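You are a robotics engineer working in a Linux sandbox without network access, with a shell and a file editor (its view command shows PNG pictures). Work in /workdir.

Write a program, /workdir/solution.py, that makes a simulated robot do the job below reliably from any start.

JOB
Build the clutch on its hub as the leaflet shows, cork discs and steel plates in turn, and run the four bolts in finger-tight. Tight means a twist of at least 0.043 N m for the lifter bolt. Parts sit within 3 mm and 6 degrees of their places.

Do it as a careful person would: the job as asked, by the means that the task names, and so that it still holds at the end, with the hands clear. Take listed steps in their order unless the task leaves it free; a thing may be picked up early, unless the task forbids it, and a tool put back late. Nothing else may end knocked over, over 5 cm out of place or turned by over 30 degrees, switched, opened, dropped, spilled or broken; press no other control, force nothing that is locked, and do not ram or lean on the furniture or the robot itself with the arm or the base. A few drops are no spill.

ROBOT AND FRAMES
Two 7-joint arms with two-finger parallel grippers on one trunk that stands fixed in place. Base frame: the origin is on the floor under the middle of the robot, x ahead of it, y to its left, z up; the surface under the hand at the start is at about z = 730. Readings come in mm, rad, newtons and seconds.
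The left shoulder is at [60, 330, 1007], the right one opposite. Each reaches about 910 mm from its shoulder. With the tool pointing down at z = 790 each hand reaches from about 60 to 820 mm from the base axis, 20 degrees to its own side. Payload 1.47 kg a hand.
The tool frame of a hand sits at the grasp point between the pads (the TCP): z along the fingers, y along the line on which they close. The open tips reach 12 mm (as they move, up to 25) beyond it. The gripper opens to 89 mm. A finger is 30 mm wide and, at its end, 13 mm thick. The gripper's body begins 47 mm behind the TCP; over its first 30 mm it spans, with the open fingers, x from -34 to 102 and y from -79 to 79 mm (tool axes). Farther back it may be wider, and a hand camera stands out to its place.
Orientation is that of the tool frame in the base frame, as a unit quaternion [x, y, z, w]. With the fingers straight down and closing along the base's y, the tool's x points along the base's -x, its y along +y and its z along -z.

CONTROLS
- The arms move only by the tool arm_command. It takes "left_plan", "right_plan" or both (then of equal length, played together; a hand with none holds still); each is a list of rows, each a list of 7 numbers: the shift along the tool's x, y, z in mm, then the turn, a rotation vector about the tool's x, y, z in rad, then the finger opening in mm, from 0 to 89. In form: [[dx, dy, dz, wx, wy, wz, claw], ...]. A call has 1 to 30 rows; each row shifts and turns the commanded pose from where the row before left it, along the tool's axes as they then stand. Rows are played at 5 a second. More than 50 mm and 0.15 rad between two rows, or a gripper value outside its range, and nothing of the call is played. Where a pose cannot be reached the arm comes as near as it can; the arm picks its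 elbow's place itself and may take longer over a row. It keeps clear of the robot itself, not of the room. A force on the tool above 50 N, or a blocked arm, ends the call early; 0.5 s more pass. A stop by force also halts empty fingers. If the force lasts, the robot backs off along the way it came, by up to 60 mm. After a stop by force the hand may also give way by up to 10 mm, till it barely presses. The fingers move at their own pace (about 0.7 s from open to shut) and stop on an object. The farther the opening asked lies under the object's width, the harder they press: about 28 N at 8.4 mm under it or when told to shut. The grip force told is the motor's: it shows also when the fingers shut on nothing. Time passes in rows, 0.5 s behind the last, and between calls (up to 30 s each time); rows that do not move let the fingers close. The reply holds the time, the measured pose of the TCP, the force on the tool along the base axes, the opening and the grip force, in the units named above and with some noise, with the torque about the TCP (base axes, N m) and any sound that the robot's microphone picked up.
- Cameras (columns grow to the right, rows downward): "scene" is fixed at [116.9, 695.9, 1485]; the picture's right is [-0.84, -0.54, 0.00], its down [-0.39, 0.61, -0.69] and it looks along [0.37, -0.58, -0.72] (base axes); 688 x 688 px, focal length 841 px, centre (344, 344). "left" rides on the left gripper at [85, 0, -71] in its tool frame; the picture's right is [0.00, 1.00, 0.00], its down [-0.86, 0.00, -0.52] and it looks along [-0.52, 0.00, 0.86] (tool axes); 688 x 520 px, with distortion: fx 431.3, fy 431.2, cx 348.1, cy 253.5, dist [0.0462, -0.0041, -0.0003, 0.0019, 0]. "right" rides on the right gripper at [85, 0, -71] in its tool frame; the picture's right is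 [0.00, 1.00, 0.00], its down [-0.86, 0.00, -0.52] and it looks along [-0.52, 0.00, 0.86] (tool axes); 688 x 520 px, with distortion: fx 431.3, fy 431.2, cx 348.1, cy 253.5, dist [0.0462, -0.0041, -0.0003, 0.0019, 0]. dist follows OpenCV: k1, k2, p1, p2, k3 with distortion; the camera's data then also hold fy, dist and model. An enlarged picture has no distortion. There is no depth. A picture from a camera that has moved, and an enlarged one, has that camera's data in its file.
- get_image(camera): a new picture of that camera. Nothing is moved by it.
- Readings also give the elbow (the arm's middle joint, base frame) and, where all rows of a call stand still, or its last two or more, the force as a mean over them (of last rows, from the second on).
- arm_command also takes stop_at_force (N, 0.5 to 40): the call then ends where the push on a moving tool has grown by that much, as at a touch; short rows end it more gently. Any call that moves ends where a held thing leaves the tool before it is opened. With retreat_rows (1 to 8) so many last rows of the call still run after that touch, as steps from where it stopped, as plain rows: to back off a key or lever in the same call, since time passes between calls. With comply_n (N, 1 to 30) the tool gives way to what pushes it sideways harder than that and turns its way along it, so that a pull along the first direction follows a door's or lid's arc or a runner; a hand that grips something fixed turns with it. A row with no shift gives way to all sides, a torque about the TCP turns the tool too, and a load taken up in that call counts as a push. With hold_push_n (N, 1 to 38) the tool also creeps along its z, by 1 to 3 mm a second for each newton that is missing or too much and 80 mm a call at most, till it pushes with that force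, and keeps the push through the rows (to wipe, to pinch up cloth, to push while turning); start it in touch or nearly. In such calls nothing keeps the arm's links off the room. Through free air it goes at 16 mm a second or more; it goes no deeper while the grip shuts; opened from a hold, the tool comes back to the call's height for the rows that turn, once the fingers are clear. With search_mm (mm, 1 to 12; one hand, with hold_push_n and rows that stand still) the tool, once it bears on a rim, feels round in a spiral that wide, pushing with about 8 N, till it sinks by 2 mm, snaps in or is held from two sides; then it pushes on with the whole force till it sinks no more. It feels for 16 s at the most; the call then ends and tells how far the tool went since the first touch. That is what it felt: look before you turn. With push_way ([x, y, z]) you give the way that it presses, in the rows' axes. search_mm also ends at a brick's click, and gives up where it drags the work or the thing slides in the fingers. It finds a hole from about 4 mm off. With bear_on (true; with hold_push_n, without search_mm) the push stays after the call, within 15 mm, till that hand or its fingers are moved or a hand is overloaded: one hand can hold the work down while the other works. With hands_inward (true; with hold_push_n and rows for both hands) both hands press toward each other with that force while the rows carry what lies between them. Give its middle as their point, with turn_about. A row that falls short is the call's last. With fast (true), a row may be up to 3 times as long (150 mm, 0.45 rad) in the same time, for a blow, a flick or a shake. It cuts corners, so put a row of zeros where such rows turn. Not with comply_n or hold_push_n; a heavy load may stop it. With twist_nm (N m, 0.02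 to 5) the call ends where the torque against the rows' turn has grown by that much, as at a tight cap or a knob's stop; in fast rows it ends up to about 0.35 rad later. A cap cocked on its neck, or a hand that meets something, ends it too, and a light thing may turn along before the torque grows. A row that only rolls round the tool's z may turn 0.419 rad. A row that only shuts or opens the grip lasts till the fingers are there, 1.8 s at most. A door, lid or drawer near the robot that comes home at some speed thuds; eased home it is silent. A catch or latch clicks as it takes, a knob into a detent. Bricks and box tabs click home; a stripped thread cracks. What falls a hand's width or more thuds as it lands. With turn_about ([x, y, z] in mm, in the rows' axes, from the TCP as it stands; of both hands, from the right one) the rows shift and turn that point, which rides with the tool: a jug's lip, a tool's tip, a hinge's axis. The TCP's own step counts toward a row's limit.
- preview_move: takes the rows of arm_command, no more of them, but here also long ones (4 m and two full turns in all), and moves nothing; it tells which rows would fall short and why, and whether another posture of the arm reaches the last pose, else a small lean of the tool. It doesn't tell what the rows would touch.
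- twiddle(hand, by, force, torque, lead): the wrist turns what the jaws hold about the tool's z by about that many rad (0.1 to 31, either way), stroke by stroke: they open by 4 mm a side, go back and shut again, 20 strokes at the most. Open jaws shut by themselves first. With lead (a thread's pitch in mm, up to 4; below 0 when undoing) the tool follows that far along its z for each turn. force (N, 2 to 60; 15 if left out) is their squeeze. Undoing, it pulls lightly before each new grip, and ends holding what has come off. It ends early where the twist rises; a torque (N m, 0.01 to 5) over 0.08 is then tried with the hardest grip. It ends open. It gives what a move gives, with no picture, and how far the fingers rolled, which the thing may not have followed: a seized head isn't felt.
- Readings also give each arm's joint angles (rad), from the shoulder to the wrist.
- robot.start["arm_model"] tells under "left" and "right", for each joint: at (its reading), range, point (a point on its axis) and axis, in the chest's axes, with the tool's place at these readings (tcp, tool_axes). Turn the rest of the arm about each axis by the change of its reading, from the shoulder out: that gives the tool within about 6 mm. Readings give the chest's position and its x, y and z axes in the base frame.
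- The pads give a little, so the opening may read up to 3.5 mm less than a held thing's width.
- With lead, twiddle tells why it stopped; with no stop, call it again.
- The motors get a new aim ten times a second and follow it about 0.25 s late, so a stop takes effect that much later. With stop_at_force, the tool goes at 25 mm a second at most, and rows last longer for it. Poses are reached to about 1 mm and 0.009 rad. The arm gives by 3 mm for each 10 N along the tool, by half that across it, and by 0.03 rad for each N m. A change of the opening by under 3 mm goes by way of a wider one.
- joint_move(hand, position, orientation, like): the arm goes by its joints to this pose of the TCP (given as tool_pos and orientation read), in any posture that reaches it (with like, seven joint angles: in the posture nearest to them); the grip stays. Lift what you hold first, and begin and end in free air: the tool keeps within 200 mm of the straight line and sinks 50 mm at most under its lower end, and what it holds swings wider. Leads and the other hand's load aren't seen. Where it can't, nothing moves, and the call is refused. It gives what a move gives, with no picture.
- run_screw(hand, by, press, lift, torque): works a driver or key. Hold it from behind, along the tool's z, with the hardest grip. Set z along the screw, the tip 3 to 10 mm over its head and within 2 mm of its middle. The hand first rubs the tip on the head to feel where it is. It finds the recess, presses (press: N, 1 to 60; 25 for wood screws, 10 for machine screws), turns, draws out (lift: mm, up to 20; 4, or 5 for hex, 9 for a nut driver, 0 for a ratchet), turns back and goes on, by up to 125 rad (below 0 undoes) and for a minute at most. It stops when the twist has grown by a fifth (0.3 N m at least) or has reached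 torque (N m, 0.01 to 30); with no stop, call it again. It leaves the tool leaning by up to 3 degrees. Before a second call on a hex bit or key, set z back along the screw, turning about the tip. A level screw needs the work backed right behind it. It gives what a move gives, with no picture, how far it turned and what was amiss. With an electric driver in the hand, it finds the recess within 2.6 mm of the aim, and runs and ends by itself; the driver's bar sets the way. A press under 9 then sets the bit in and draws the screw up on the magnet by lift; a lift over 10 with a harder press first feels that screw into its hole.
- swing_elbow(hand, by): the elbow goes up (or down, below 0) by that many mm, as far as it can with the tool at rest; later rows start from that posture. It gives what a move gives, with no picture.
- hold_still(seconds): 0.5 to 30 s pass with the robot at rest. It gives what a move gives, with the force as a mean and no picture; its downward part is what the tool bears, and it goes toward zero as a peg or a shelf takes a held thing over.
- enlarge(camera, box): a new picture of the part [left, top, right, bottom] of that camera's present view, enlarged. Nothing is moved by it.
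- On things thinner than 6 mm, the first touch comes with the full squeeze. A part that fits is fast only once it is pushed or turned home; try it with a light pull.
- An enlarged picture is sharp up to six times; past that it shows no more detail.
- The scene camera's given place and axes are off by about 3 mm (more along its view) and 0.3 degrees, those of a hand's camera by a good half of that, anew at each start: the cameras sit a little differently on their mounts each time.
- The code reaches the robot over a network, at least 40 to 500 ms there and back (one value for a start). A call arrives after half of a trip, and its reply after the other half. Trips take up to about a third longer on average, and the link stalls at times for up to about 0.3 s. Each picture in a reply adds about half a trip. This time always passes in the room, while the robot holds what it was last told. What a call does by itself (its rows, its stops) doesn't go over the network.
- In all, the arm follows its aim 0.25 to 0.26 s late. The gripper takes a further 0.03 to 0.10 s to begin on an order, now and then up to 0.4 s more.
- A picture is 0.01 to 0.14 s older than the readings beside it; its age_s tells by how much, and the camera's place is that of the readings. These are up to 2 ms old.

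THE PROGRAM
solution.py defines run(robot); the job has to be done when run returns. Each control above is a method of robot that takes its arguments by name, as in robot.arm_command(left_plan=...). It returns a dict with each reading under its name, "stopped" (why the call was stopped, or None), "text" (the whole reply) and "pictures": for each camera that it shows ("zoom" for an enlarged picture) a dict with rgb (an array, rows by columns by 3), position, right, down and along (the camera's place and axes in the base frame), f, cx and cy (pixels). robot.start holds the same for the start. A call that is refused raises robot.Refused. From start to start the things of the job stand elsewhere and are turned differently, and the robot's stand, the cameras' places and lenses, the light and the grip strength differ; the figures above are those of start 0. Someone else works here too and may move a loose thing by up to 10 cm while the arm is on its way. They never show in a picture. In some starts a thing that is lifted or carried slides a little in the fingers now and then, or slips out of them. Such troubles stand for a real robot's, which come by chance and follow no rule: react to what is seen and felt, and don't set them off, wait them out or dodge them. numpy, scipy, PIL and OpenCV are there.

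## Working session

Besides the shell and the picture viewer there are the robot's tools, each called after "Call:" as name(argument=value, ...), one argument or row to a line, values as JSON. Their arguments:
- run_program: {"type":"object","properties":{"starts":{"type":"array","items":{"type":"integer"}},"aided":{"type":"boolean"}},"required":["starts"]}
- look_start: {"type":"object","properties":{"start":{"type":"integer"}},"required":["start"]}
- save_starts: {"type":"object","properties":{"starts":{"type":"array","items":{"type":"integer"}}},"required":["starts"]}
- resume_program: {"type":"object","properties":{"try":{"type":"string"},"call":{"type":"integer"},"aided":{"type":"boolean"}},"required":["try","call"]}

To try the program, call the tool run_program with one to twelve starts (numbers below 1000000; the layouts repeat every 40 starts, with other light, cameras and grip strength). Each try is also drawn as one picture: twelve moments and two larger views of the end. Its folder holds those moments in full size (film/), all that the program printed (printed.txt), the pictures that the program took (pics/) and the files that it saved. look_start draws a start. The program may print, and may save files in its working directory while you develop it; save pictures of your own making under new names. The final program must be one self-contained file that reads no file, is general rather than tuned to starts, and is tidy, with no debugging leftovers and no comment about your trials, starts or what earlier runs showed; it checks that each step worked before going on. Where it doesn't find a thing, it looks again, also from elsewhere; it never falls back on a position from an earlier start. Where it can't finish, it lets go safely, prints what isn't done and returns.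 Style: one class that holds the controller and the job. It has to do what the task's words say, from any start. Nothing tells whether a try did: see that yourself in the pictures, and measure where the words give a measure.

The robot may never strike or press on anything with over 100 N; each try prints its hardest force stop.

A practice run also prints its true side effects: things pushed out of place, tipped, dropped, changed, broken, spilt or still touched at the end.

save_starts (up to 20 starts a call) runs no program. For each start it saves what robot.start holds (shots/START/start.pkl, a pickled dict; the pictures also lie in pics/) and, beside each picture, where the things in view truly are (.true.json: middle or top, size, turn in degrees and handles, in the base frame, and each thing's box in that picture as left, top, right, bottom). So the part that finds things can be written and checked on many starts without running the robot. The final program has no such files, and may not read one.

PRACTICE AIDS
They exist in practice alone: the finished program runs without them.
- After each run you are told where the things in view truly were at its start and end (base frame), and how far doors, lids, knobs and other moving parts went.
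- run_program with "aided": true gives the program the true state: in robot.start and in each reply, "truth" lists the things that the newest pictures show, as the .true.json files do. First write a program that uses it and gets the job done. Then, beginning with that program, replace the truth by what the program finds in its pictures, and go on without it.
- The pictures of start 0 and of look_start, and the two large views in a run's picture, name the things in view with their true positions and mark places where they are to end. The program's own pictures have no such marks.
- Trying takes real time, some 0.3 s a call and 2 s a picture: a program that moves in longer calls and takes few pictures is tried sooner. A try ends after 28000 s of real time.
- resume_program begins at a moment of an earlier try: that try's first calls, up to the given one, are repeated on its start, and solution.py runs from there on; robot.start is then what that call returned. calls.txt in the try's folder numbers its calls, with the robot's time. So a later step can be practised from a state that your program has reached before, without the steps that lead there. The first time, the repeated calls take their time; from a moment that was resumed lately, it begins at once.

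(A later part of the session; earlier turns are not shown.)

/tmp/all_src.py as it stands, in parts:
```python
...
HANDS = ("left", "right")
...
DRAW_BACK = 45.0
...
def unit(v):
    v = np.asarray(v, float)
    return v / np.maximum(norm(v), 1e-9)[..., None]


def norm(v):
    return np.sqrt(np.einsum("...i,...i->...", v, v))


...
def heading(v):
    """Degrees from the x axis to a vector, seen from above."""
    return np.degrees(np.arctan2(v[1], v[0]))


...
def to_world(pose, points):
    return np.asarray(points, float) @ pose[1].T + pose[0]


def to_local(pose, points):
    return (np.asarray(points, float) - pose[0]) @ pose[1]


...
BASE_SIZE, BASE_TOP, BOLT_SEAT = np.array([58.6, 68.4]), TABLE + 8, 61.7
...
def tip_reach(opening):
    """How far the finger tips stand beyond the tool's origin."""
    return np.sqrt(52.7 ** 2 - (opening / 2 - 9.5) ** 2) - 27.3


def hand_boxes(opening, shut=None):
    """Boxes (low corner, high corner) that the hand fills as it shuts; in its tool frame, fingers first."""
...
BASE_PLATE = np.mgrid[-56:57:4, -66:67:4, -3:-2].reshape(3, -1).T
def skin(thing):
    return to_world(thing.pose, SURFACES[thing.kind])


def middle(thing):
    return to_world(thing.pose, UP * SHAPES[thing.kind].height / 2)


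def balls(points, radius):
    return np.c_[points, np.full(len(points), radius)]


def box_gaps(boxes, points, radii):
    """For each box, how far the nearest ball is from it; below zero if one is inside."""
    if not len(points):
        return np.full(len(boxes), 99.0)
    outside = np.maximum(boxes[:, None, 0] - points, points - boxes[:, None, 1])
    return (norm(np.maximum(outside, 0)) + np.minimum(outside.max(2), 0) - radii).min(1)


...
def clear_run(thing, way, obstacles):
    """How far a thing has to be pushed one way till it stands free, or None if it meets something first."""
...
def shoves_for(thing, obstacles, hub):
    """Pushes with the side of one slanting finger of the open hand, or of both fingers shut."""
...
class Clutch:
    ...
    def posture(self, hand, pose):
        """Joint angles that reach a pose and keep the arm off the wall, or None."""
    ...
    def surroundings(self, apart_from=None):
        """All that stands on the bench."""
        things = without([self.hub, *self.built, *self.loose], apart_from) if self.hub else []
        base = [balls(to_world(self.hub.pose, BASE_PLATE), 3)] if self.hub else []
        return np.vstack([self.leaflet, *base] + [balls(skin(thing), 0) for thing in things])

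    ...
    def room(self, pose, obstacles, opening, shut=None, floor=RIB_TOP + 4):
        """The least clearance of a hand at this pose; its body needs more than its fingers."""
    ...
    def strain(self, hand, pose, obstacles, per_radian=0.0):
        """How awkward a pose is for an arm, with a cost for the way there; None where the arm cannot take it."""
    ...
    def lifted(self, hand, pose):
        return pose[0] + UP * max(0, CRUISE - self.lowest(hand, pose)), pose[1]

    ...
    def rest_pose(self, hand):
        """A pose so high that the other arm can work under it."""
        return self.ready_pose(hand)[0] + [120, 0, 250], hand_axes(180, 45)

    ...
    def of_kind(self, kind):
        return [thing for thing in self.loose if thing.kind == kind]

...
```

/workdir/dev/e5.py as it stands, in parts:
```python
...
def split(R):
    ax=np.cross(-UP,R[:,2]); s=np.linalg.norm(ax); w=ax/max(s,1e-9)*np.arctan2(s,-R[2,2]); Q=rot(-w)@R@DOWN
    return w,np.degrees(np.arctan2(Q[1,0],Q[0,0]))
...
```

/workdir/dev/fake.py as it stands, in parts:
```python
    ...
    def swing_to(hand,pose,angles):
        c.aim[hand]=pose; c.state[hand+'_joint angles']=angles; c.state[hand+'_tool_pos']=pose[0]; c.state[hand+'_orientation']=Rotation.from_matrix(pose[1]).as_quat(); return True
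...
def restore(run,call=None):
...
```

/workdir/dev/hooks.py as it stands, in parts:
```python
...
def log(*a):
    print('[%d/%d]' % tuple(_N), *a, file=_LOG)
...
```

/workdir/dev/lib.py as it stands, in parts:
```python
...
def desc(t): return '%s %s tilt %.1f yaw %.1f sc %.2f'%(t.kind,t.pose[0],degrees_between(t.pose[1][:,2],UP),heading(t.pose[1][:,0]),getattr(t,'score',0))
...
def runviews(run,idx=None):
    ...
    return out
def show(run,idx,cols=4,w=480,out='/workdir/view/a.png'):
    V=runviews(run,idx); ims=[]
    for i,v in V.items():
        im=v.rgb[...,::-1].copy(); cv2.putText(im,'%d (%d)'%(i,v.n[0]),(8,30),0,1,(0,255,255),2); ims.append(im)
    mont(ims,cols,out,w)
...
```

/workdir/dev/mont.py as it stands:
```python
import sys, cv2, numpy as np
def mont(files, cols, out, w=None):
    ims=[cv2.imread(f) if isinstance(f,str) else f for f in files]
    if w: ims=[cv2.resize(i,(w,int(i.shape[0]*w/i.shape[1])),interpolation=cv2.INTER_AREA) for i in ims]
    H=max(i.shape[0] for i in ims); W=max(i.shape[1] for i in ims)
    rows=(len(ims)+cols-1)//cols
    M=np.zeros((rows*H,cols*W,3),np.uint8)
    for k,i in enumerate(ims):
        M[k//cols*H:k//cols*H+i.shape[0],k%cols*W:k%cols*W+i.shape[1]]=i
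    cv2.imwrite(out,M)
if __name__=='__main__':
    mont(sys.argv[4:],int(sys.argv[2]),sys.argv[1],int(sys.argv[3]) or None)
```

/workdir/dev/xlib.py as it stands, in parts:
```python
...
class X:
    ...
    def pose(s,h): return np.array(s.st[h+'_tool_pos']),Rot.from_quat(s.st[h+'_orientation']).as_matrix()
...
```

```bash
cd /workdir; cat > dev/cl.sh <<'EOF'
#!/bin/bash
# usage: cl.sh run  -> the clearing stage of a log
awk '/ CLEAR /{p=1} /STEP 0 |CLEARED/{p=0} p' /workdir/runs/$1/log.txt | grep -v "peaks\| travel \|  again\| hub hub\|  hint\|carry\|inspect" | cut -c1-${W:-170}
EOF
chmod +x dev/cl.sh; for s in 81 83 86 87; do echo == $s; dev/cl.sh 062_start$s | head -48; done
```

```text
== 81
[105/84] CLEAR 123.0
[114/91] SHOVE right spring [508.98  15.45 739.6 ] tilt 1.6 yaw -0.3 sc 0.85 rel [-20.91  40.2   12.59] way [0.77 0.64 0.  ] 41.0 z [ 0.51 -0.6  -0.62] cost 2.4
[121/93]   shoved [31.41 26.35  0.  ]
[140/107] grip left spring cost 4.6 room 3.5 final at [535.4   37.33 754.34] tilt 0 below 4.5 width 16.0 clash -15.7 z [-0.   -0.17 -0.98]
[145/109]   close in [0.02 0.78 0.71] depth 3.8 of 4.5 aside 0.0 push 0.4
[146/109]   shut 15.9 21.5 [-0.3, -1.0, 0.5]
[148/110]   load sc 0.88 slid [ 0.28 -0.13 -0.02  0.46  0.27  0.02] opening 15.9 21.9
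[150/110] arm_command STOP stopped in row 13 (left hand): touch
[150/110] PARKED spring [549.07 169.06 736.  ] tilt 0.0 yaw 29.6 sc 0.00 z [ 0.08 -0.16 -0.98] True
[159/115] SHOVE left bolt [515.92 -61.43 740.57] tilt 2.2 yaw 20.0 sc 0.79 rel [-13.41 -36.45  12.76] way [ 0.87 -0.5   0.  ] 49.0 z [ 0.45  0.77 -0.45] cost 3.4
[166/117] arm_command STOP stopped in row 14 (left hand): touch
[182/127] SHOVE left bolt [515.92 -61.43 740.57] tilt 2.2 yaw 20.0 sc 0.79 rel [-13.34 -36.49  12.76] way [ 0.87 -0.5   0.  ] 49.0 z [ 0.45  0.77 -0.45] cost 3.4
[190/129]   shoved [ 42.44 -24.5   -0.  ]
[198/132] GONE spring [599.12 -76.86 737.  ] tilt 90.7 yaw 88.3 sc 0.68
[201/135] GONE bolt [554.03 -83.43 740.57] tilt 2.2 yaw 20.0 sc 0.79
[202/136] NEW spring [598.07 -80.32 736.14] tilt 91.0 yaw -89.8 sc 0.72
[227/158] NEW bolt [543.19 -72.68 738.17] tilt 17.3 yaw 1.4 sc 0.77
[235/165] SHOVE right bolt [541.52 -71.85 738.88] tilt 17.0 yaw 0.8 sc 0.77 rel [ 13.63 -44.39  10.63] way [0.98 0.17 0.  ] 45.0 z [-0.14  0.78 -0.62] cost 2.6
[242/167]   shoved [44.32  7.81  0.  ]
[250/171] GONE bolt [580.91 -64.91 738.88] tilt 17.0 yaw 0.8 sc 0.77
== 83
[95/74] CLEAR 72.6
[101/79] SHOVE right bolt [ 396.1  -112.22  737.71] tilt 0.7 yaw 25.0 sc 0.72 rel [ 15.92 -37.2    9.91] way [0.98 0.17 0.  ] 45.0 z [-0.15  0.88 -0.45] cost 3.2
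[108/81]   shoved [44.32  7.81  0.  ]
[119/88] GONE bolt [ 435.49 -105.28  737.71] tilt 0.7 yaw 25.0 sc 0.72
[120/89] NEW bolt [ 445.7  -102.3   751.57] tilt 179.1 yaw -177.5 sc 0.65
== 86
[103/82] CLEAR 118.7
[111/88] grip right bolt cost 4.0 room 4.2 final at [504.78 -84.65 755.46] tilt 0 below 3.5 width 10.5 clash -21.6 z [ 0.  0. -1.]
[116/90]   close in [-0.11 -0.26 -0.31] depth 3.8 of 3.5 aside 0.1 push 1.0
[117/90]   shut 10.3 24.9 [-0.7, -0.1, -0.3]
[119/91]   load sc 0.73 slid [-0.04 -0.05  0.18  0.05  0.24  0.03] opening 10.3 24.8
[121/91] arm_command STOP stopped in row 15 (right hand): touch
[121/91] PARKED bolt [ 518.97 -152.23  730.  ] tilt 0.0 yaw 0.1 sc 0.00 z [-0. -0. -1.] True
[129/94] SHOVE left bolt [500.22 -52.61 740.52] tilt 2.5 yaw 12.5 sc 0.81 rel [-29.26 -27.3   12.71] way [ 0.34 -0.94  0.  ] 41.0 z [ 0.84  0.3  -0.45] cost 3.8
[137/96]   shoved [ 14.02 -38.53  -0.  ]
[147/101] GONE bolt [512.53 -86.43 740.52] tilt 2.5 yaw 12.5 sc 0.81
[198/143] NEW bolt [512.18 -68.32 741.83] tilt 66.8 yaw 79.3 sc 0.61
[204/148] SHOVE left bolt [512.18 -68.32 741.83] tilt 66.8 yaw 79.3 sc 0.61 rel [-19.17 -34.12   7.84] way [ 0.77 -0.64  0.  ] 53.0 z [ 0.51  0.6  -0.62] cost 5.3
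[212/150]   shoved [ 40.6  -34.07  -0.  ]
[223/156] GONE bolt [548.95 -99.18 741.83] tilt 66.8 yaw 79.3 sc 0.61
[266/191] NEW bolt [517.78 -57.39 747.49] tilt 101.2 yaw 171.8 sc 0.80
[272/196] NO SHOVE spring [545.06 -60.25 739.62] tilt 0.1 yaw 134.9 sc 0.85
[278/201] NO SHOVE bolt [518.14 -57.53 748.83] tilt 101.8 yaw 163.9 sc 0.80
[284/206] NO SHOVE spring [545.06 -60.25 739.62] tilt 0.1 yaw 134.9 sc 0.85
[290/211] NO SHOVE bolt [517.61 -57.55 748.63] tilt 102.0 yaw 159.0 sc 0.80
== 87
[102/82] CLEAR 111.0
[108/87] NO SHOVE spring [498.87 -29.42 739.73] tilt 2.1 yaw 134.5 sc 0.68
[116/94] SHOVE right bolt [524.45 -65.99 739.43] tilt 0.4 yaw 10.0 sc 0.63 rel [44.21  8.59 11.63] way [0.34 0.94 0.  ] 33.0 z [-0.74  0.27 -0.62] cost 4.5
[122/96] arm_command STOP stopped in row 15 (right hand): touch
[139/108] SHOVE right bolt [524.45 -65.99 739.43] tilt 0.4 yaw 10.0 sc 0.63 rel [44.07  8.81 11.63] way [0.34 0.94 0.  ] 33.0 z [-0.74  0.27 -0.62] cost 4.5
[145/110] arm_command STOP stopped in row 15 (right hand): touch
[147/110]   shoved [13.14 31.31  0.89]
[159/118] GONE bolt [534.34 -38.81 739.43] tilt 0.4 yaw 10.0 sc 0.63
[184/140] NEW bolt [526.9  -59.84 739.97] tilt 21.3 yaw 56.1 sc 0.77
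[193/148] NO SHOVE bolt [527.19 -58.68 740.49] tilt 21.8 yaw 56.1 sc 0.77
[199/153] NO SHOVE spring [499.73 -29.09 738.86] tilt 1.2 yaw 133.7 sc 0.68
[208/161] NO SHOVE bolt [527.61 -58.65 739.39] tilt 21.9 yaw 56.1 sc 0.77
```

```bash
cd /workdir; for s in 88 89 90 91 92 94 95 98; do echo == $s; W=150 dev/cl.sh 062_start$s | grep -v "close in\|  shut\|  load" | head -24; done
```

```text
== 88
[115/94] CLEAR 172.0
[122/100] NO SHOVE bolt [ 447.69 -122.68  731.08] tilt 34.2 yaw 149.1 sc 0.73
[129/106] SHOVE right bolt [ 391.99 -172.7   738.55] tilt 0.8 yaw 20.3 sc 0.73 rel [ 11.43 -47.6   10.75] way [0.98 0.17 0.  ] 45.0 z [-0.14  0.78 -0.
[136/108]   shoved [44.32  7.81 -0.  ]
[145/113] GONE bolt [ 431.38 -165.76  738.55] tilt 0.8 yaw 20.3 sc 0.73
[167/133] NEW bolt [ 423.49 -161.97  744.98] tilt 102.3 yaw -126.6 sc 0.69
[174/139] SHOVE right bolt [ 422.95 -161.9   745.99] tilt 102.6 yaw -127.3 sc 0.69 rel [ 52.25 -36.35   5.77] way [0.87 0.5  0.  ] 21.0 z [-0.35  0.61
[181/141]   shoved [18.19 10.5  -0.  ]
[190/147] GONE bolt [ 436.8  -153.9   745.99] tilt 102.6 yaw -127.3 sc 0.69
[191/148] NEW bolt [ 447.36 -161.44  751.46] tilt 179.7 yaw 167.5 sc 0.70
[199/155] NO SHOVE bolt [ 447.89 -122.78  730.86] tilt 34.1 yaw 148.8 sc 0.73
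== 89
[97/77] CLEAR 97.2
[103/82] SHOVE left bolt [376.   -30.05 738.69] tilt 0.8 yaw -13.1 sc 0.73 rel [-53.89  -5.18  10.89] way [-0. -1.  0.] 33.0 z [ 0.79 -0.   -0.62] cos
[111/84]   shoved [  0. -33.   0.]
[122/89] GONE bolt [376.   -58.05 738.69] tilt 0.8 yaw -13.1 sc 0.73
[138/104] NEW bolt [380.23 -51.48 747.21] tilt 99.2 yaw 143.6 sc 0.81
[144/109] NO SHOVE bolt [379.65 -52.69 746.36] tilt 99.4 yaw 143.7 sc 0.81
[150/114] NO SHOVE bolt [379.89 -52.99 746.29] tilt 99.3 yaw 144.5 sc 0.81
[157/120] SHOVE right spring [407.14  14.34 739.89] tilt 0.3 yaw -75.0 sc 0.73 rel [-22.09  39.31  12.89] way [0.77 0.64 0.  ] 45.0 z [ 0.51 -0.6  -0.
[164/122]   shoved [34.47 28.93  0.  ]
[193/146] grip left spring cost 4.0 room 6.0 final at [436.19  38.   755.04] tilt 1 below 4.5 width 16.0 clash -16.4 z [-0.04 -0.17 -0.98]
[203/149] arm_command STOP stopped in row 13 (left hand): touch
[203/149] PARKED spring [599.23   6.39 730.  ] tilt 0.0 yaw -60.0 sc 0.00 z [-0.   -0.18 -0.98] True
[211/153] SHOVE left spring [446.91  11.22 739.31] tilt 0.5 yaw 150.0 sc 0.84 rel [17.6  36.19 12.31] way [1. 0. 0.] 41.0 z [ 0.   -0.89 -0.45] cost 3
[217/155] arm_command STOP stopped in row 13 (left hand): touch
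[219/155] arm_command STOP stopped in row 2 (left hand): touch
[220/155] joint_move STOP stopped (left hand): the force on the tool passed its limit at 50 N 
[220/155] RISE left [ 18.  21.   4. 137.  98.  56. -65.]
[221/155] arm_command STOP stopped in row 2 (left hand): the force on the tool passed its limit at 50 N 
[222/155] joint_move STOP stopped (left hand): the force on the tool passed its limit at 50 N 
[222/155] NO TRAVEL left [ 550.  470. 1250.] [ 0.71 -0.   -0.71] [ 0.71 -0.    0.71]
[223/155] joint_move STOP stopped (left hand): the force on the tool passed its limit at 50 N 
[223/155] RISE left [ 17.  20.   4. 138.  97.  56. -63.]
[224/155] arm_command STOP stopped in row 2 (left hand): the force on the tool passed its limit at 50 N 
[225/155] joint_move STOP stopped (left hand): the force on the tool passed its limit at 50 N 
== 90
[93/72] CLEAR 120.0
[97/75] NO SHOVE spring [336.04 -85.57 741.65] tilt 0.3 yaw -45.2 sc 0.78
[102/79] SHOVE right spring [391.72 -35.85 740.66] tilt 0.7 yaw -0.1 sc 0.83 rel [11.38 38.72 13.66] way [ 0.98 -0.17  0.  ] 49.0 z [-0.14 -0.78 -0.62
[109/81]   shoved [48.26 -8.51 -0.  ]
[119/87] GONE spring [435.05 -43.49 740.66] tilt 0.7 yaw -0.1 sc 0.83
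[148/113] NEW spring [411.09 -49.41 739.43] tilt 0.8 yaw 134.9 sc 0.67
[154/118] SHOVE left spring [411.09 -49.41 739.43] tilt 0.8 yaw 134.9 sc 0.67 rel [30.66 25.13 12.43] way [-0.5   0.87  0.  ] 49.0 z [-0.77 -0.45 -0.4
[162/120]   shoved [-24.5   42.44   0.  ]
[180/132] grip right spring cost 4.0 room 5.6 final at [390.56 -11.8  753.92] tilt 1 below 4.5 width 16.0 clash -19.5 z [ 0.  0. -1.]
[190/135] arm_command STOP stopped in row 13 (right hand): touch
[190/135] PARKED spring [502.79 -55.64 730.  ] tilt 0.0 yaw 135.0 sc 0.00 z [-0.01 -0.   -1.  ] True
[197/137] NO SHOVE spring [336.04 -85.57 741.65] tilt 0.3 yaw -45.2 sc 0.78
== 91
[94/72] CLEAR 137.4
[99/76] SHOVE right bolt [ 400.   -114.01  740.18] tilt 0.6 yaw 2.4 sc 0.72 rel [ 19.77 -39.49  12.38] way [0.98 0.17 0.  ] 41.0 z [-0.14  0.78 -0.62]
[106/78]   shoved [40.38  7.12  0.  ]
[114/82] GONE bolt [ 435.46 -107.76  740.18] tilt 0.6 yaw 2.4 sc 0.72
[115/83] NEW bolt [462.04 -79.32 733.12] tilt 69.0 yaw -120.3 sc 0.48
[120/87] SHOVE right spring [381.43 -35.92 739.26] tilt 0.5 yaw -0.1 sc 0.81 rel [ 1.39 39.02 12.26] way [1. 0. 0.] 53.0 z [ 0.   -0.89 -0.45] cost 3.
[127/89]   shoved [53. -0.  0.]
[144/101] grip right spring cost 5.5 room 2.8 final at [427.72 -37.57 753.58] tilt 0 below 4.5 width 16.0 clash -19.1 z [ 0. -0. -1.]
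[156/104] arm_command STOP stopped in row 15 (right hand): touch
[156/104] PARKED spring [501.99  57.14 730.  ] tilt 0.0 yaw 14.9 sc 0.00 z [ 0.01  0.02 -1.  ] True
== 92
[110/89] CLEAR 167.9
[116/94] SHOVE right bolt [ 507.13 -135.    739.09] tilt 0.3 yaw -10.4 sc 0.78 rel [26.95 40.06 11.29] way [ 0.98 -0.17  0.  ] 29.0 z [-0.14 -0.78 -0.
[123/96]   shoved [28.56 -5.04 -0.  ]
[132/102] GONE bolt [ 530.77 -139.17  739.09] tilt 0.3 yaw -10.4 sc 0.78
[133/103] NEW bolt [ 517.03 -146.13  747.66] tilt 100.4 yaw 104.4 sc 0.77
[139/108] SHOVE left bolt [ 516.8  -146.31  747.76] tilt 100.8 yaw 105.6 sc 0.77 rel [46.28 25.36  7.85] way [ 0.77 -0.64  0.  ] 33.0 z [-0.51 -0.6  -
[146/110]   shoved [ 25.28 -21.21   0.  ]
[157/117] GONE bolt [ 538.25 -164.31  747.76] tilt 100.8 yaw 105.6 sc 0.77
[158/118] NEW bolt [ 547.05 -154.93  753.1 ] tilt 179.3 yaw 175.0 sc 0.57
== 94
[109/87] CLEAR 141.8
[116/93] grip right spring cost 5.4 room 2.9 final at [387.14 -83.56 753.51] tilt 1 below 4.5 width 16.0 clash -6.1 z [ 0.  0. -1.]
[129/96] arm_command STOP stopped in row 13 (right hand): touch
[129/96] PARKED spring [ 597.76 -103.19  730.  ] tilt 0.0 yaw -14.2 sc 0.00 z [-0.02  0.02 -1.  ] True
[141/104] NO SHOVE star [ 480.43 -145.81  737.03] tilt 0.3 yaw 5.7 sc 0.80
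[150/112] NO SHOVE star [ 480.48 -146.39  736.38] tilt 0.8 yaw 5.8 sc 0.80
== 95
[105/85] CLEAR 129.0
[110/89] SHOVE left bolt [467.76 -12.65 741.17] tilt 0.5 yaw 5.0 sc 0.74 rel [37.9  11.92 13.37] way [ 0.34 -0.94  0.  ] 53.0 z [-0.84 -0.3  -0.45] co
[118/91]   shoved [ 18.13 -49.8    0.  ]
[120/91] RISE left [ 20.  83.   7.  24.  37. 120. -41.]
[129/97] GONE bolt [484.18 -57.76 741.17] tilt 0.5 yaw 5.0 sc 0.74
[149/114] NEW bolt [468.15 -33.02 748.07] tilt 100.5 yaw 39.1 sc 0.76
[154/118] SHOVE right bolt [468.14 -33.6  747.79] tilt 100.6 yaw 39.7 sc 0.76 rel [ 38.93 -18.77   7.91] way [-0.34 -0.94  0.  ] 53.0 z [-0.74  0.27 -
[161/120]   shoved [-18.13 -49.8   -0.  ]
[169/125] GONE bolt [451.73 -78.71 747.79] tilt 100.6 yaw 39.7 sc 0.76
[182/137] NEW bolt [455.31 -82.26 747.52] tilt 99.8 yaw -115.9 sc 0.79
[188/142] GONE bolt [455.31 -82.26 747.52] tilt 99.8 yaw -115.9 sc 0.79
[190/144] NEW bolt [447.27 -72.33 747.57] tilt 100.8 yaw 69.8 sc 0.77
[196/149] SHOVE right bolt [447.24 -71.56 747.64] tilt 100.2 yaw 67.3 sc 0.77 rel [ 22.8  -54.95   7.85] way [0.77 0.64 0.  ] 61.0 z [-0.45  0.54 -0.7
[202/151]   shoved [46.73 39.21 -0.  ]
[211/156] GONE bolt [490.14 -35.57 747.64] tilt 100.2 yaw 67.3 sc 0.77
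[222/166] NEW bolt [498.59 -57.4  735.35] tilt 68.6 yaw -46.0 sc 0.51
== 98
[110/88] CLEAR 197.9
[115/92] NO SHOVE bolt [ 404.21 -104.12  740.48] tilt 2.5 yaw -17.5 sc 0.80
[120/96] NO SHOVE bolt [ 404.21 -104.12  740.48] tilt 2.5 yaw -17.5 sc 0.80
```

```bash
cd /workdir/dev; cat show.py; for s in 81 86 87; do grep -n "inspect\|NEW\|SHOVE" ../runs/062_start$s/log.txt | awk -F'[][]' '{print $2, $3, $4, $5}' | sed -n '30,75p' | cut -c1-70 | tr '\n' ';' | cut -c1-1500; echo; echo; done
```

```text
from lib import *
idx=None if sys.argv[2]=='all' else [k for p in sys.argv[2].split(',') for k in (range(int(p.split('-')[0]),int(p.split('-')[1])+1) if '-' in p else [int(p)])]
show(sys.argv[1],idx,int(sys.argv[3]) if len(sys.argv)>3 else 4,int(sys.argv[4]) if len(sys.argv)>4 else 450)
107/84  inspect right  518.35  -2.32 746.    210 (33, 40);114/91  SHOVE right spring  508.98  15.45 739.6   tilt 1.6 yaw -0.3 sc;125/93  inspect left  536.33  38.79 750.59  250.0 (90, 75, 62);133/100  inspect left  535.05  37.18 750.23  250.0 (90, 75, 62);154/110  inspect right  520.94 -48.05 746.    210 (33, 40);159/115  SHOVE left bolt  515.92 -61.43 740.57  tilt 2.2 yaw 20.0 sc 0;171/117  inspect right  520.86 -48.15 746.    210 (33, 40);177/122  inspect right  520.87 -48.11 746.    210 (33, 40);182/127  SHOVE left bolt  515.92 -61.43 740.57  tilt 2.2 yaw 20.0 sc 0;195/129  inspect right  554.22 -83.1  750.76  250.0 (90, 75, 62);202/136  NEW spring  598.07 -80.32 736.14  tilt 91.0 yaw -89.8 sc 0.72;203/136  inspect right  554.22 -83.1  750.76  390.0 (90, 75, 62);213/145  inspect right  529.42 -24.77 738.    300 (90, 75, 62);221/152  inspect right  554.4  -24.79 746.    210 (33, 40);227/158  NEW bolt  543.19 -72.68 738.17  tilt 17.3 yaw 1.4 sc 0.77;228/158  inspect right  537.44 -48.55 746.    210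 (33, 40);235/165  SHOVE right bolt  541.52 -71.85 738.88  tilt 17.0 yaw 0.8 sc ;246/167  inspect right  582.44 -62.35 748.63  250.0 (90, 75, 62);251/171  inspect right  582.44 -62.35 748.63  390.0 (90, 75, 62);262/181  inspect right  529.48 -24.99 738.    300 (90, 75, 62);270/188  inspect right  554.52 -25.01 746.    210 (33, 40);277/193  inspect right  542.05  -3.4  746.    210 (33, 40);283/198  inspect right  517.07  -3.41 746.    210 (33, 40);290/204  inspect right  504.56 -25.


99/78  inspect left  547.5   -7.36 746.    210 (33, 40);105/82  inspect right  505.87 -85.39 748.79  250.0 (90, 75, 62);126/91  inspect right  511.45 -42.01 746.    210 (33, 40);129/94  SHOVE left bolt  500.22 -52.61 740.52  tilt 2.5 yaw 12.5 sc 0.;142/96  inspect right  512.8  -86.09 750.71  250.0 (90, 75, 62);149/102  inspect right  512.8  -86.09 750.71  390.0 (90, 75, 62);159/111  inspect right  529.66 -25.07 738.    300 (90, 75, 62);166/117  inspect right  554.59 -25.04 746.    210 (33, 40);172/121  inspect right  542.14  -3.34 746.    210 (33, 40);177/125  inspect right  517.17  -3.32 746.    210 (33, 40);181/128  inspect right  504.74 -24.95 746.    210 (33, 40);186/132  inspect right  517.23 -46.61 746.    210 (33, 40);192/137  inspect right  542.26 -46.62 746.    210 (33, 40);198/143  NEW bolt  512.18 -68.32 741.83  tilt 66.8 yaw 79.3 sc 0.61;200/144  inspect right  517.58 -46.75 746.    210 (33, 40);204/148  SHOVE left bolt  512.18 -68.32 741.83  tilt 66.8 yaw 79.3 sc ;217/150  inspect right  547.45 -89.92 745.84  250.0 (90, 75, 62);224/156  inspect right  547.45 -89.92 745.84  390.0 (90, 75, 62);234/165  inspect right  529.84 -24.95 738.    300 (90, 75, 62);241/171  inspect right  554.83 -24.96 746.    210 (33, 40);247/175  inspect right  542.35  -3.29 746.    210 (33, 40);252/179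  inspect right  517.35  -3.29 746.    210 (33, 40);256/182  inspect right  504.86 -24.94 746.    210 (33, 40);261/186  inspect right  517.38 -46.58 746.    210 (33, 40);266/191  NEW bolt  


103/82  inspect right  489.95 -51.86 746.    210 (33, 40);108/87  NO SHOVE spring  498.87 -29.42 739.73  tilt 2.1 yaw 134.5 sc 0;109/87  inspect right  504.64 -69.88 746.    210 (33, 40);116/94  SHOVE right bolt  524.45 -65.99 739.43  tilt 0.4 yaw 10.0 sc 0;126/96  inspect right  504.61 -69.83 746.    210 (33, 40);133/102  inspect right  504.73 -69.86 746.    210 (33, 40);139/108  SHOVE right bolt  524.45 -65.99 739.43  tilt 0.4 yaw 10.0 sc ;151/110  inspect right  534.28 -38.79 749.63  250.0 (90, 75, 62);160/118  inspect right  534.28 -38.79 749.63  390.0 (90, 75, 62);170/127  inspect right  480.37 -74.87 738.    300 (90, 75, 62);178/134  inspect right  505.37 -74.88 746.    210 (33, 40);184/140  NEW bolt  526.9  -59.84 739.97  tilt 21.3 yaw 56.1 sc 0.77;185/140  inspect right  503.51 -65.51 746.    210 (33, 40);193/148  NO SHOVE bolt  527.19 -58.68 740.49  tilt 21.8 yaw 56.1 sc 0.;194/148  inspect right  489.38 -51.64 746.    210 (33, 40);199/153  NO SHOVE spring  499.73 -29.09 738.86  tilt 1.2 yaw 133.7 sc ;200/153  inspect right  503.33 -64.99 746.    210 (33, 40);208/161  NO SHOVE bolt  527.61 -58.65 739.39  tilt 21.9 yaw 56.1 sc 0.;
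```

```bash
cd /workdir/dev; python3 - <<'EOF'
from lib import *
ims=[]
for run,idx in (('062_start81',[116,158,163,189]),('062_start86',[143,191,194]),('062_start87',[85,140,147]),('062_start88',[98,148])):
    for i,v in runviews(run,idx).items():
        im=v.rgb[...,::-1].copy(); cv2.putText(im,'%s %d'%(run[-2:],i),(8,30),0,1,(0,255,255),2); ims.append(im)
mont(ims,4,'/workdir/view/a.png',480)
EOF
```

```text
(no output)
```

View /workdir/view/a.png

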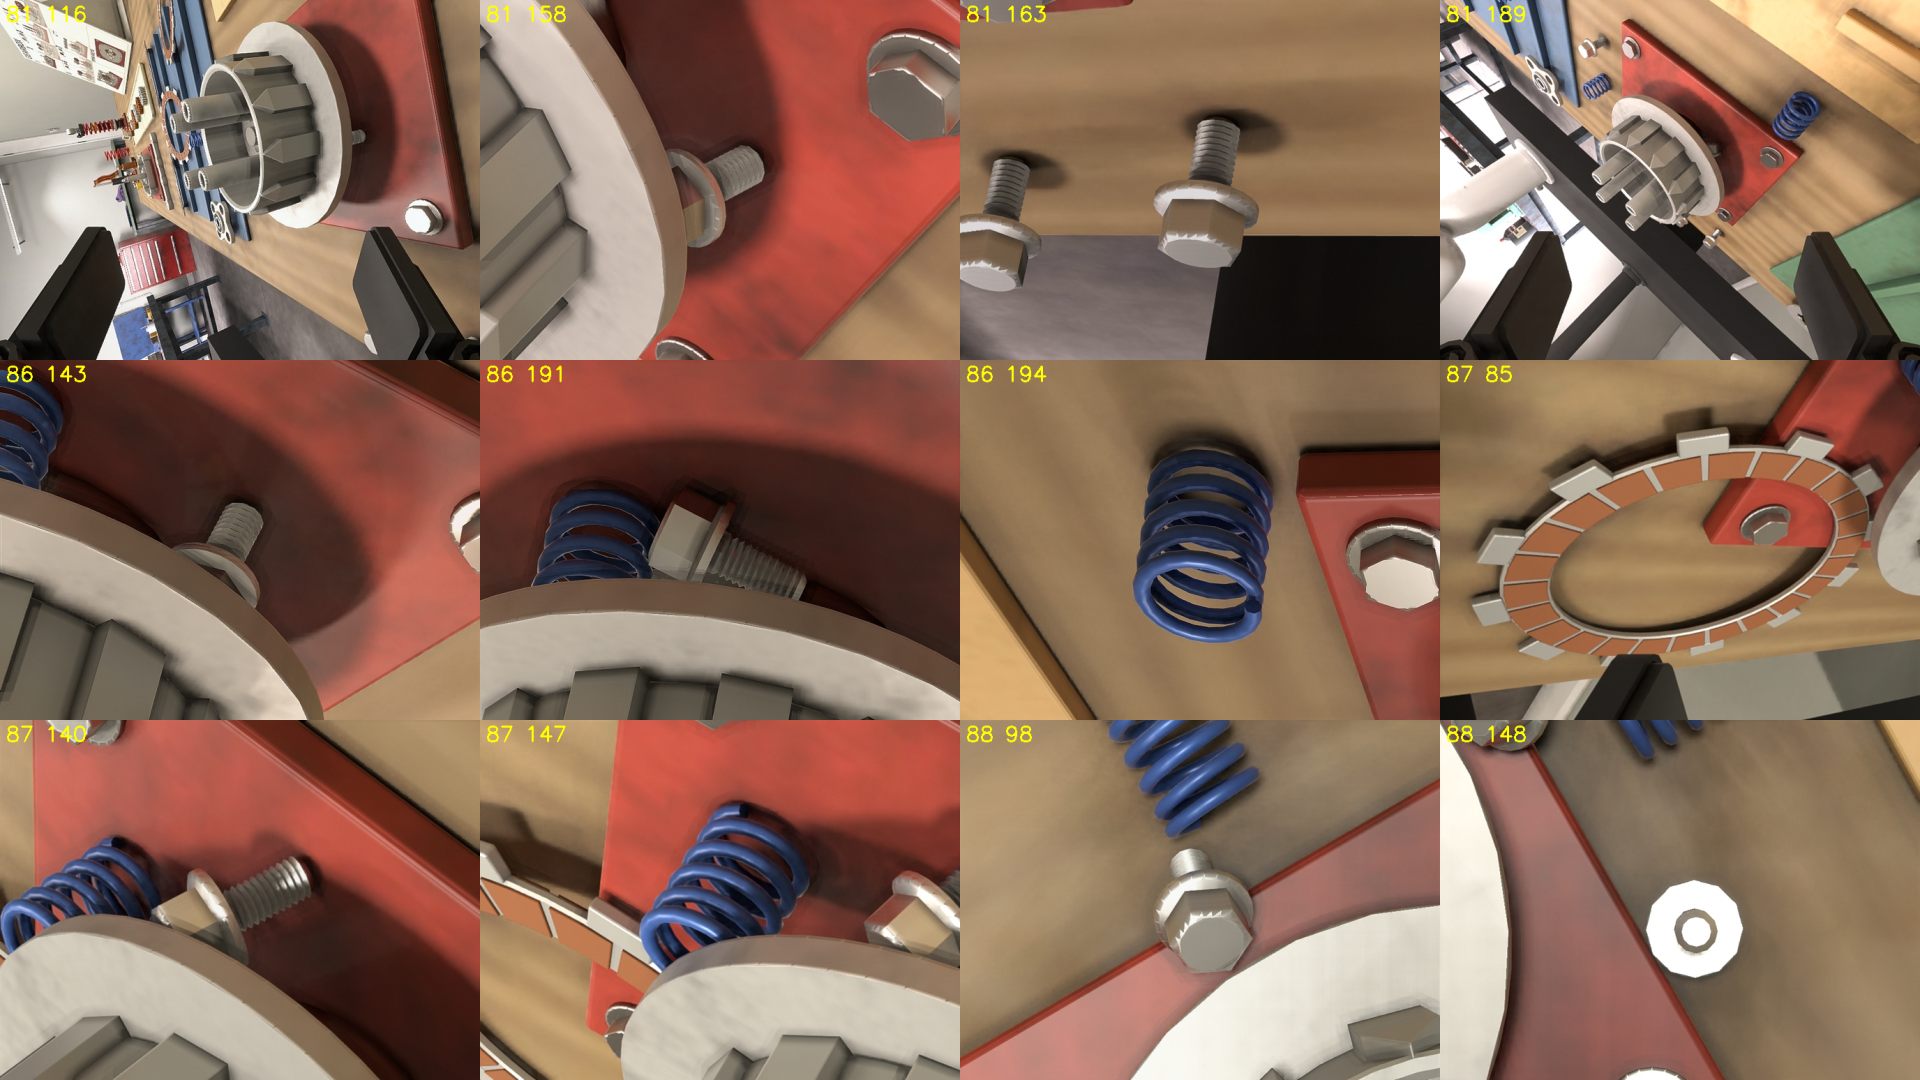

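```bash
cd /workdir/dev; cat > off2.py <<'EOF'
from fake import *
import collections
def find_call(run,key):
    for l in open(f'/workdir/runs/{run}/log.txt'):
        if key in l: return int(l[1:].split('/')[0])
def analyse(c,t):
    obstacles=c.surroundings(t); near=obstacles[norm(obstacles[:,:3]-middle(t))<260]
    hubonly=np.vstack([balls(to_world(c.hub.pose,BASE_PLATE),3),balls(skin(c.hub),0)])
    R=collections.Counter(); best={}
    for s in shoves_for(t,hubonly,c.hub):
        position,axes=s.start
        stops=[(position+o,axes) for o in (*np.outer(np.linspace(0,s.length,8),s.way),*np.outer((-20,-DRAW_BACK),axes[:,2]))]
        if not all(c.room(p,hubonly,s.opening,floor=BASE_TOP+2)>0.7 for p in stops): continue
        slope=round(np.degrees(np.arcsin(-axes[2,2]))); ahead=unit(axes[:,2]*[1,1,0])
        tip=to_world(s.start,[0,-np.sign(axes[2,1])*s.opening/2,tip_reach(s.opening)]); bite=round((tip-middle(t))@ahead) if slope<89 else 0
        others=all(c.room(p,near,s.opening,floor=BASE_TOP+2)>0.7 for p in stops); run=clear_run(t,s.way,near) is not None
        arm=''
        for h in HANDS:
            ps=(stops[0],stops[7],c.lifted(h,stops[-1]))
            if any(c.posture(h,p) is None for p in ps): arm+='-'
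            elif any(c.strain(h,p,obstacles) is None for p in ps): arm+='s'
            else: arm+=h[0].upper()
        best.setdefault((round(heading(s.way)),round(heading(-ahead)),slope),[]).append((bite,s.length,others,run,arm))
    for k,v in sorted(best.items()):
        b=max(x[0] for x in v); v=[x for x in v if x[0]==b]
        print('    way %4d from %4d slope %d'%k,'bite',b,'len',v[0][1],' '.join(('' if x[2] else 'HAND')+('' if x[3] else 'RUN')+':'+x[4] for x in v))
if __name__=='__main__':
  for run,kind,xy in (('062_start87','spring',(19,45)),('062_start90','spring',(-44,-10)),('062_start98','bolt',(24,-29)),('062_start86','spring',(15,-35))):
    c=restore(run,find_call(run,' CLEAR '))
    for h in HANDS: c.swing_to(h,c.rest_pose(h),c.posture(h,c.rest_pose(h)))
    t=min(c.of_kind(kind),key=lambda t:norm((middle(t)-c.hub.pose[0])[:2]-xy)); print(run,c.hub.pose[0],desc(t),middle(t)-c.hub.pose[0])
    analyse(c,t)
EOF
python3 off2.py
```

```text
062_start87 [480.05 -74.94 738.  ] spring [501.25 -29.06 738.18] tilt 0.8 yaw 134.9 sc 0.68 [21.07 45.98 11.17]
    way  -50 from   40 slope 27 bite 8 len 73.0 HANDRUN:L- HANDRUN:L-
    way  -50 from   40 slope 32 bite 8 len 73.0 HANDRUN:L- HANDRUN:L-
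    way  -50 from   40 slope 38 bite 8 len 73.0 HANDRUN:L- HANDRUN:L-
    way  -40 from   50 slope 27 bite 8 len 61.0 HAND:L- HAND:L-
    way  -40 from   50 slope 32 bite 8 len 61.0 HAND:L- HAND:L-
    way  -40 from   50 slope 38 bite 8 len 61.0 HAND:L- HAND:L-
    way  -30 from   60 slope 27 bite 8 len 49.0 HAND:L- HAND:L-
    way  -30 from   60 slope 32 bite 8 len 49.0 HAND:L- HAND:L-
    way  -30 from   60 slope 38 bite 8 len 49.0 HAND:L- HAND:L-
    way  -20 from   70 slope 27 bite 8 len 41.0 HAND:L- HAND:L-
    way  -20 from   70 slope 32 bite 8 len 41.0 HAND:L- HAND:L-
    way  -20 from   70 slope 38 bite 8 len 41.0 HAND:L- HAND:L-
    way  -10 from   80 slope 32 bite 8 len 41.0 HAND:L- HAND:L-
    way  110 from   20 slope 27 bite 2 len 21.0 HAND:-- HAND:--
    way  120 from   30 slope 27 bite 8 len 25.0 HAND:-- HAND:--
    way  120 from   30 slope 32 bite 6 len 25.0 HAND:-- HAND:--
    way  120 from   30 slope 38 bite 4 len 25.0 HAND:L- HAND:L-
    way  130 from   40 slope 27 bite 8 len 29.0 HAND:L- HAND:L-
    way  130 from   40 slope 32 bite 8 len 29.0 HAND:L- HAND:L-
    way  130 from   40 slope 38 bite 8 len 29.0 HAND:L- HAND:L-
    way  140 from   50 slope 27 bite 8 len 33.0 HAND:L- HAND:L-
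    way  140 from   50 slope 32 bite 8 len 33.0 HAND:L- HAND:L-
    way  140 from   50 slope 38 bite 8 len 33.0 HAND:L- HAND:L-
    way  150 from   60 slope 27 bite 8 len 41.0 HANDRUN:L- HANDRUN:L-
    way  150 from   60 slope 32 bite 8 len 41.0 HANDRUN:L- HANDRUN:L-
    way  150 from   60 slope 38 bite 8 len 41.0 HANDRUN:L- HANDRUN:L-
    way  160 from   70 slope 27 bite 8 len 49.0 HANDRUN:L- HANDRUN:L-
    way  160 from   70 slope 32 bite 8 len 49.0 HANDRUN:L- HANDRUN:L-
    way  160 from   70 slope 38 bite 8 len 49.0 HANDRUN:L- HANDRUN:L-
062_start90 [379.89 -74.82 738.  ] spring [336.04 -85.57 741.65] tilt 0.3 yaw -45.2 sc 0.78 [-43.9  -10.77  14.65]
062_start98 [379.29 -75.02 738.  ] bolt [ 404.21 -104.12  740.48] tilt 2.5 yaw -17.5 sc 0.80 [ 24.56 -28.81  12.67]
    way -160 from  -70 slope 27 bite 2 len 73.0 HAND:-R HAND:-R
    way -150 from  -60 slope 27 bite 4 len 65.0 HAND:-R HAND:-R
    way -150 from  -60 slope 32 bite 2 len 65.0 HAND:-R HAND:-R
    way -140 from  -50 slope 27 bite 4 len 57.0 HAND:-R HAND:-R
    way -140 from  -50 slope 32 bite 2 len 57.0 HAND:-R HAND:-R
    way -130 from  -40 slope 27 bite 4 len 49.0 HAND:-R HAND:-R
    way -130 from  -40 slope 32 bite 2 len 49.0 HAND:-R HAND:-R
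    way -120 from  -30 slope 27 bite 2 len 45.0 HAND:-R HAND:-R
    way   20 from  -70 slope 27 bite 2 len 45.0 HAND:-R HAND:-R
    way   30 from  -60 slope 27 bite 4 len 49.0 HAND:-R HAND:-R
    way   30 from  -60 slope 32 bite 2 len 49.0 HAND:-R HAND:-R
    way   40 from  -50 slope 27 bite 4 len 57.0 HAND:-R HAND:-R
    way   40 from  -50 slope 32 bite 2 len 57.0 HAND:-R HAND:-R
    way   50 from  -40 slope 27 bite 4 len 61.0 HAND:-R HAND:-R
    way   50 from  -40 slope 32 bite 2 len 61.0 HAND:-R HAND:-R
    way   60 from  -30 slope 27 bite 2 len 69.0 HAND:-R HAND:-R
062_start86 [529.82 -25.04 738.  ] spring [545.06 -60.25 739.62] tilt 0.1 yaw 134.9 sc 0.85 [ 15.24 -35.22  12.62]
    way -150 from  -60 slope 27 bite 6 len 53.0 HANDRUN:-R HANDRUN:-R
    way -150 from  -60 slope 32 bite 2 len 53.0 HANDRUN:-R HANDRUN:-R
    way -140 from  -50 slope 27 bite 4 len 45.0 HANDRUN:-R HANDRUN:-R
    way -130 from  -40 slope 27 bite 2 len 41.0 HAND:-- HAND:--
    way   10 from  -80 slope 27 bite 4 len 49.0 HAND:-R HAND:-R
    way   10 from  -80 slope 32 bite 2 len 49.0 HAND:-R HAND:-R
    way   20 from  -70 slope 27 bite 6 len 53.0 HAND:-R HAND:-R
    way   20 from  -70 slope 32 bite 2 len 53.0 HAND:-R HAND:-R
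    way   20 from  -70 slope 38 bite 2 len 53.0 HAND:-R HAND:-R
    way   30 from  -60 slope 27 bite 6 len 61.0 HAND:-R HAND:-R
    way   30 from  -60 slope 32 bite 2 len 61.0 HAND:-R HAND:-R
    way   40 from  -50 slope 27 bite 4 len 69.0 HAND:-R HAND:-R
    way   50 from  -40 slope 27 bite 2 len 77.0 HAND:-R HAND:-R
```

```bash
cd /workdir; ls runs/062_start89; sed -n '215,222p' runs/062_start89/calls.txt | cut -c1-400; cd dev; python3 - <<'EOF'
from fake import *
for run,ns in (('062_start89',(216,217,218,219)),('062_start81',(165,166,189,190)),('062_start87',(121,122,144,145))):
    for n in ns:
        c=restore(run,n)
        h='right' if run.endswith('87') else 'left'
        p=c.aim[h]; ax=p[1]; tip=to_world(p,[0,-np.sign(ax[2,1])*44.5,tip_reach(89)])
        hubonly=np.vstack([balls(to_world(c.hub.pose,BASE_PLATE),3),balls(skin(c.hub),0)])
        b=hand_boxes(89); loc=to_local(p,hubonly[:,:3]); g=box_gaps(b,loc,hubonly[:,3])
        print(run,n,'tip',to_local(c.hub.pose,tip),'z',ax[:,2],'gaps',g.round(1),np.degrees(c._q[h]).round())
ims=[]
for run,idx in (('062_start89',[152,154,155]),('062_start87',[95,96,110])):
    for i,v in runviews(run,idx).items():
        im=v.rgb[...,::-1].copy(); cv2.putText(im,'%s %d'%(run[-2:],i),(8,30),0,1,(0,255,255),2); ims.append(im)
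mont(ims,3,'/workdir/view/a.png',600)
EOF
```

```text
calls.txt
film
film.png
log.txt
pics
printed.txt
solution.py
states.pk
views.pk
215 295.2 s enlarge
216 295.5 s enlarge
217 299.1 s arm_command
218 300.2 s arm_command
219 301.3 s arm_command
220 302.8 s joint_move
221 303.9 s arm_command
222 305.4 s joint_move
062_start89 216 tip [-10.88  72.29  31.59] z [ 0.   -0.89 -0.45] gaps [ 41.1  21.2  44.   25.2  90.8  75.1  77.1  96.5 117.  190.8] [ 16.  17.   2. 140.  95.  58. -64.]
062_start89 217 tip [-9.47 43.13 18.25] z [ 0.   -0.89 -0.45] gaps [ 26.9  -0.6  28.   -0.6  62.1  43.   46.1  65.2  87.8 159. ] [ 18.  21.   4. 137.  99.  56. -66.]
062_start89 218 tip [-9.47 44.47 18.93] z [ 0.   -0.89 -0.45] gaps [ 27.2  -0.6  28.5  -0.6  63.4  44.5  47.5  66.6  89.2 160.5] [ 18.  21.   4. 137.  99.  56. -66.]
062_start89 219 tip [-9.17 45.61 19.27] z [ 0.   -0.89 -0.46] gaps [ 27.3  -0.4  28.7  -0.4  64.2  45.7  48.6  67.8  90.2 161.6] [ 18.  21.   4. 137.  99.  56. -66.]
062_start81 165 tip [-54.34 -52.15  31.59] z [ 0.45  0.77 -0.45] gaps [ 17.6  39.9  16.5  42.5  58.5  87.3  64.8  95.6 112.6 176.5] [ 63.  61.  -1.  63. -49.  98.  45.]
062_start81 166 tip [-37.54 -24.24  15.67] z [ 0.44  0.77 -0.46] gaps [  0.2  23.3   0.2  25.4  22.4  55.5  32.7  59.4  83.7 141.2] [ 61.  58.  -1.  71. -50.  93.  47.]
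062_start81 189 tip [-34.08 -18.14  12.22] z [ 0.45  0.77 -0.45] gaps [  0.2  19.9   0.2  21.7  14.5  49.5  27.1  51.7  78.2 133.6] [ 60.  58.  -1.  72. -50.  92.  48.]
062_start81 190 tip [  8.32 -42.69  12.22] z [ 0.45  0.77 -0.45] gaps [  0.9  21.5   0.9  22.2  25.4  52.1  27.3  67.4  70.2 133.6] [ 59.  70.  -3.  51. -50.  96.  39.]
062_start87 121 tip [ 66.15 -28.9   36.69] z [-0.74  0.27 -0.62] gaps [ 22.9  35.2  26.9  37.7  77.9  80.2  74.4  93.5 111.4 188.4] [ 14.  59.  -0.  58.  28. 107. -60.]
062_start87 122 tip [ 37.56 -17.85  14.85] z [-0.74  0.27 -0.61] gaps [ -0.7  13.5  -0.7  15.9  41.7  49.3  36.9  57.   75.2 150.9] [ 16.  55.  -0.  70.  28. 100. -62.]
062_start87 144 tip [ 66.03 -28.65  36.69] z [-0.74  0.27 -0.62] gaps [ 22.7  35.2  26.7  37.7  77.8  80.1  74.3  93.4 111.2 188.3] [ 14.  60.  -1.  58.  28. 107. -59.]
062_start87 145 tip [ 33.65 -15.82  10.57] z [-0.74  0.27 -0.61] gaps [ -0.1   9.1  -0.1  11.6  36.3  44.5  30.8  51.4  69.1 144.8] [ 16.  54.  -1.  72.  28.  99. -62.]
```

View /workdir/view/a.png

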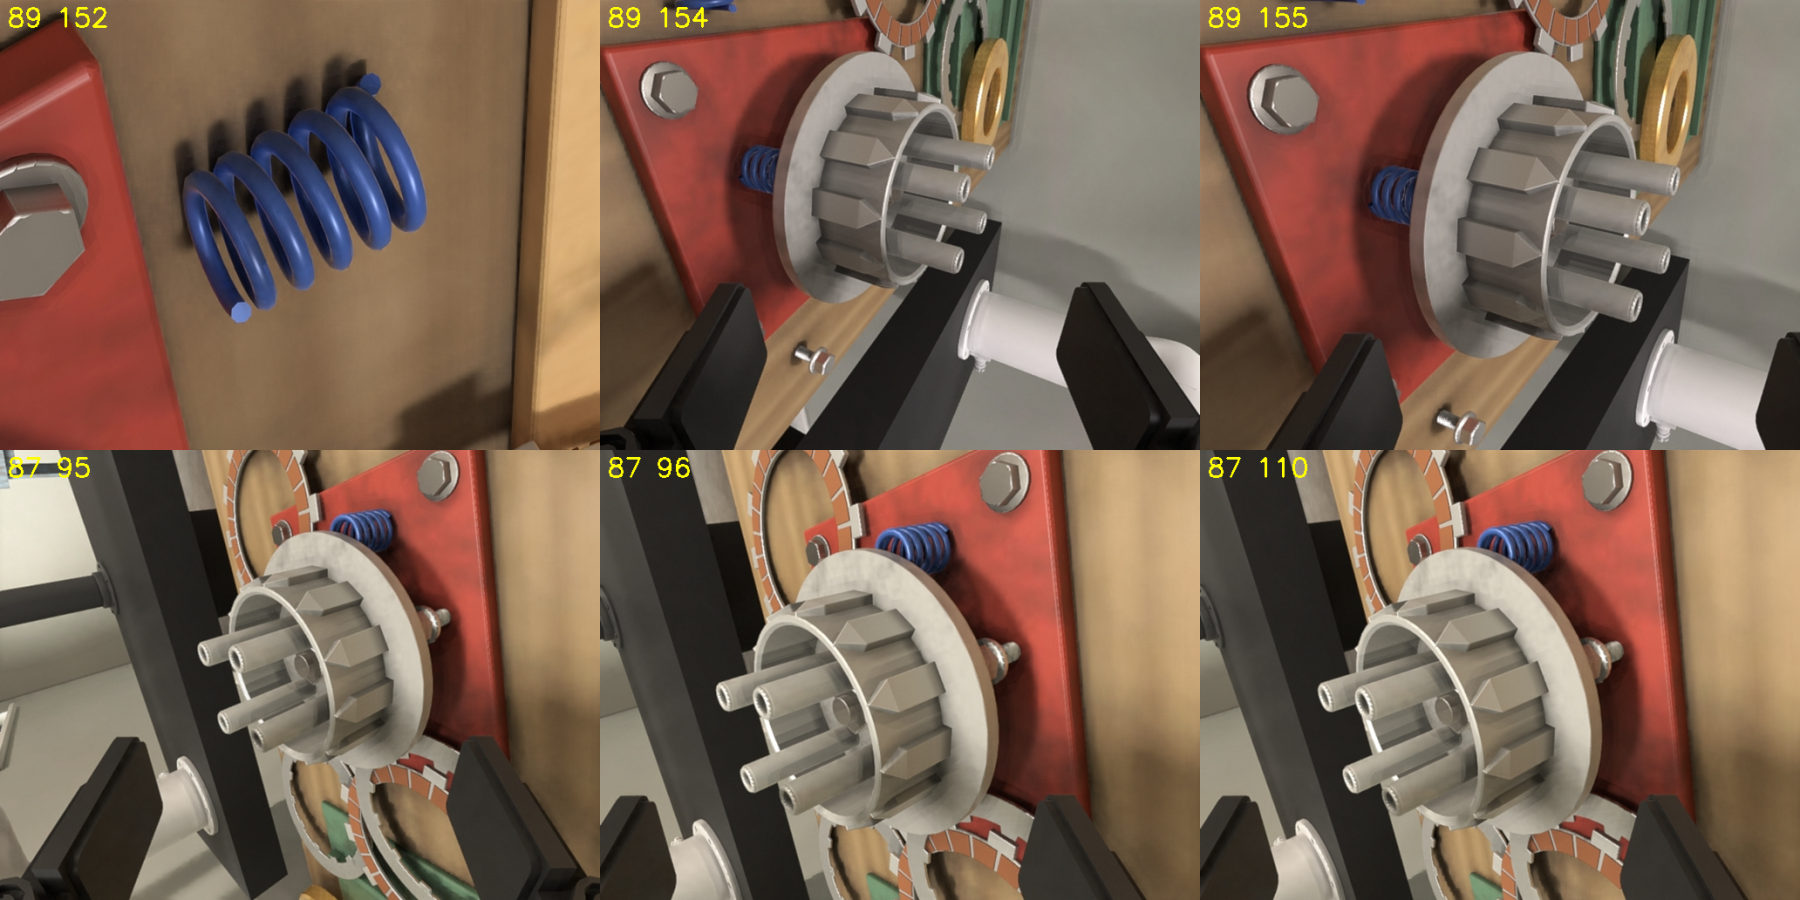

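```bash
cd /workdir; ls runs/062_start89/film | head -20; python3 - <<'EOF'
import cv2,glob
ims=[cv2.imread(f) for f in sorted(glob.glob('/workdir/runs/062_start89/film/*.png'))]
print([i.shape for i in ims])
EOF
```

```text
00_0s.png
01_20s.png
02_39s.png
03_59s.png
04_81s.png
05_98s.png
06_128s.png
07_155s.png
08_204s.png
09_242s.png
10_307s.png
11_381s.png
[(400, 640, 3), (400, 640, 3), (400, 640, 3), (400, 640, 3), (400, 640, 3), (400, 640, 3), (400, 640, 3), (400, 640, 3), (400, 640, 3), (400, 640, 3), (400, 640, 3), (400, 640, 3)]
```

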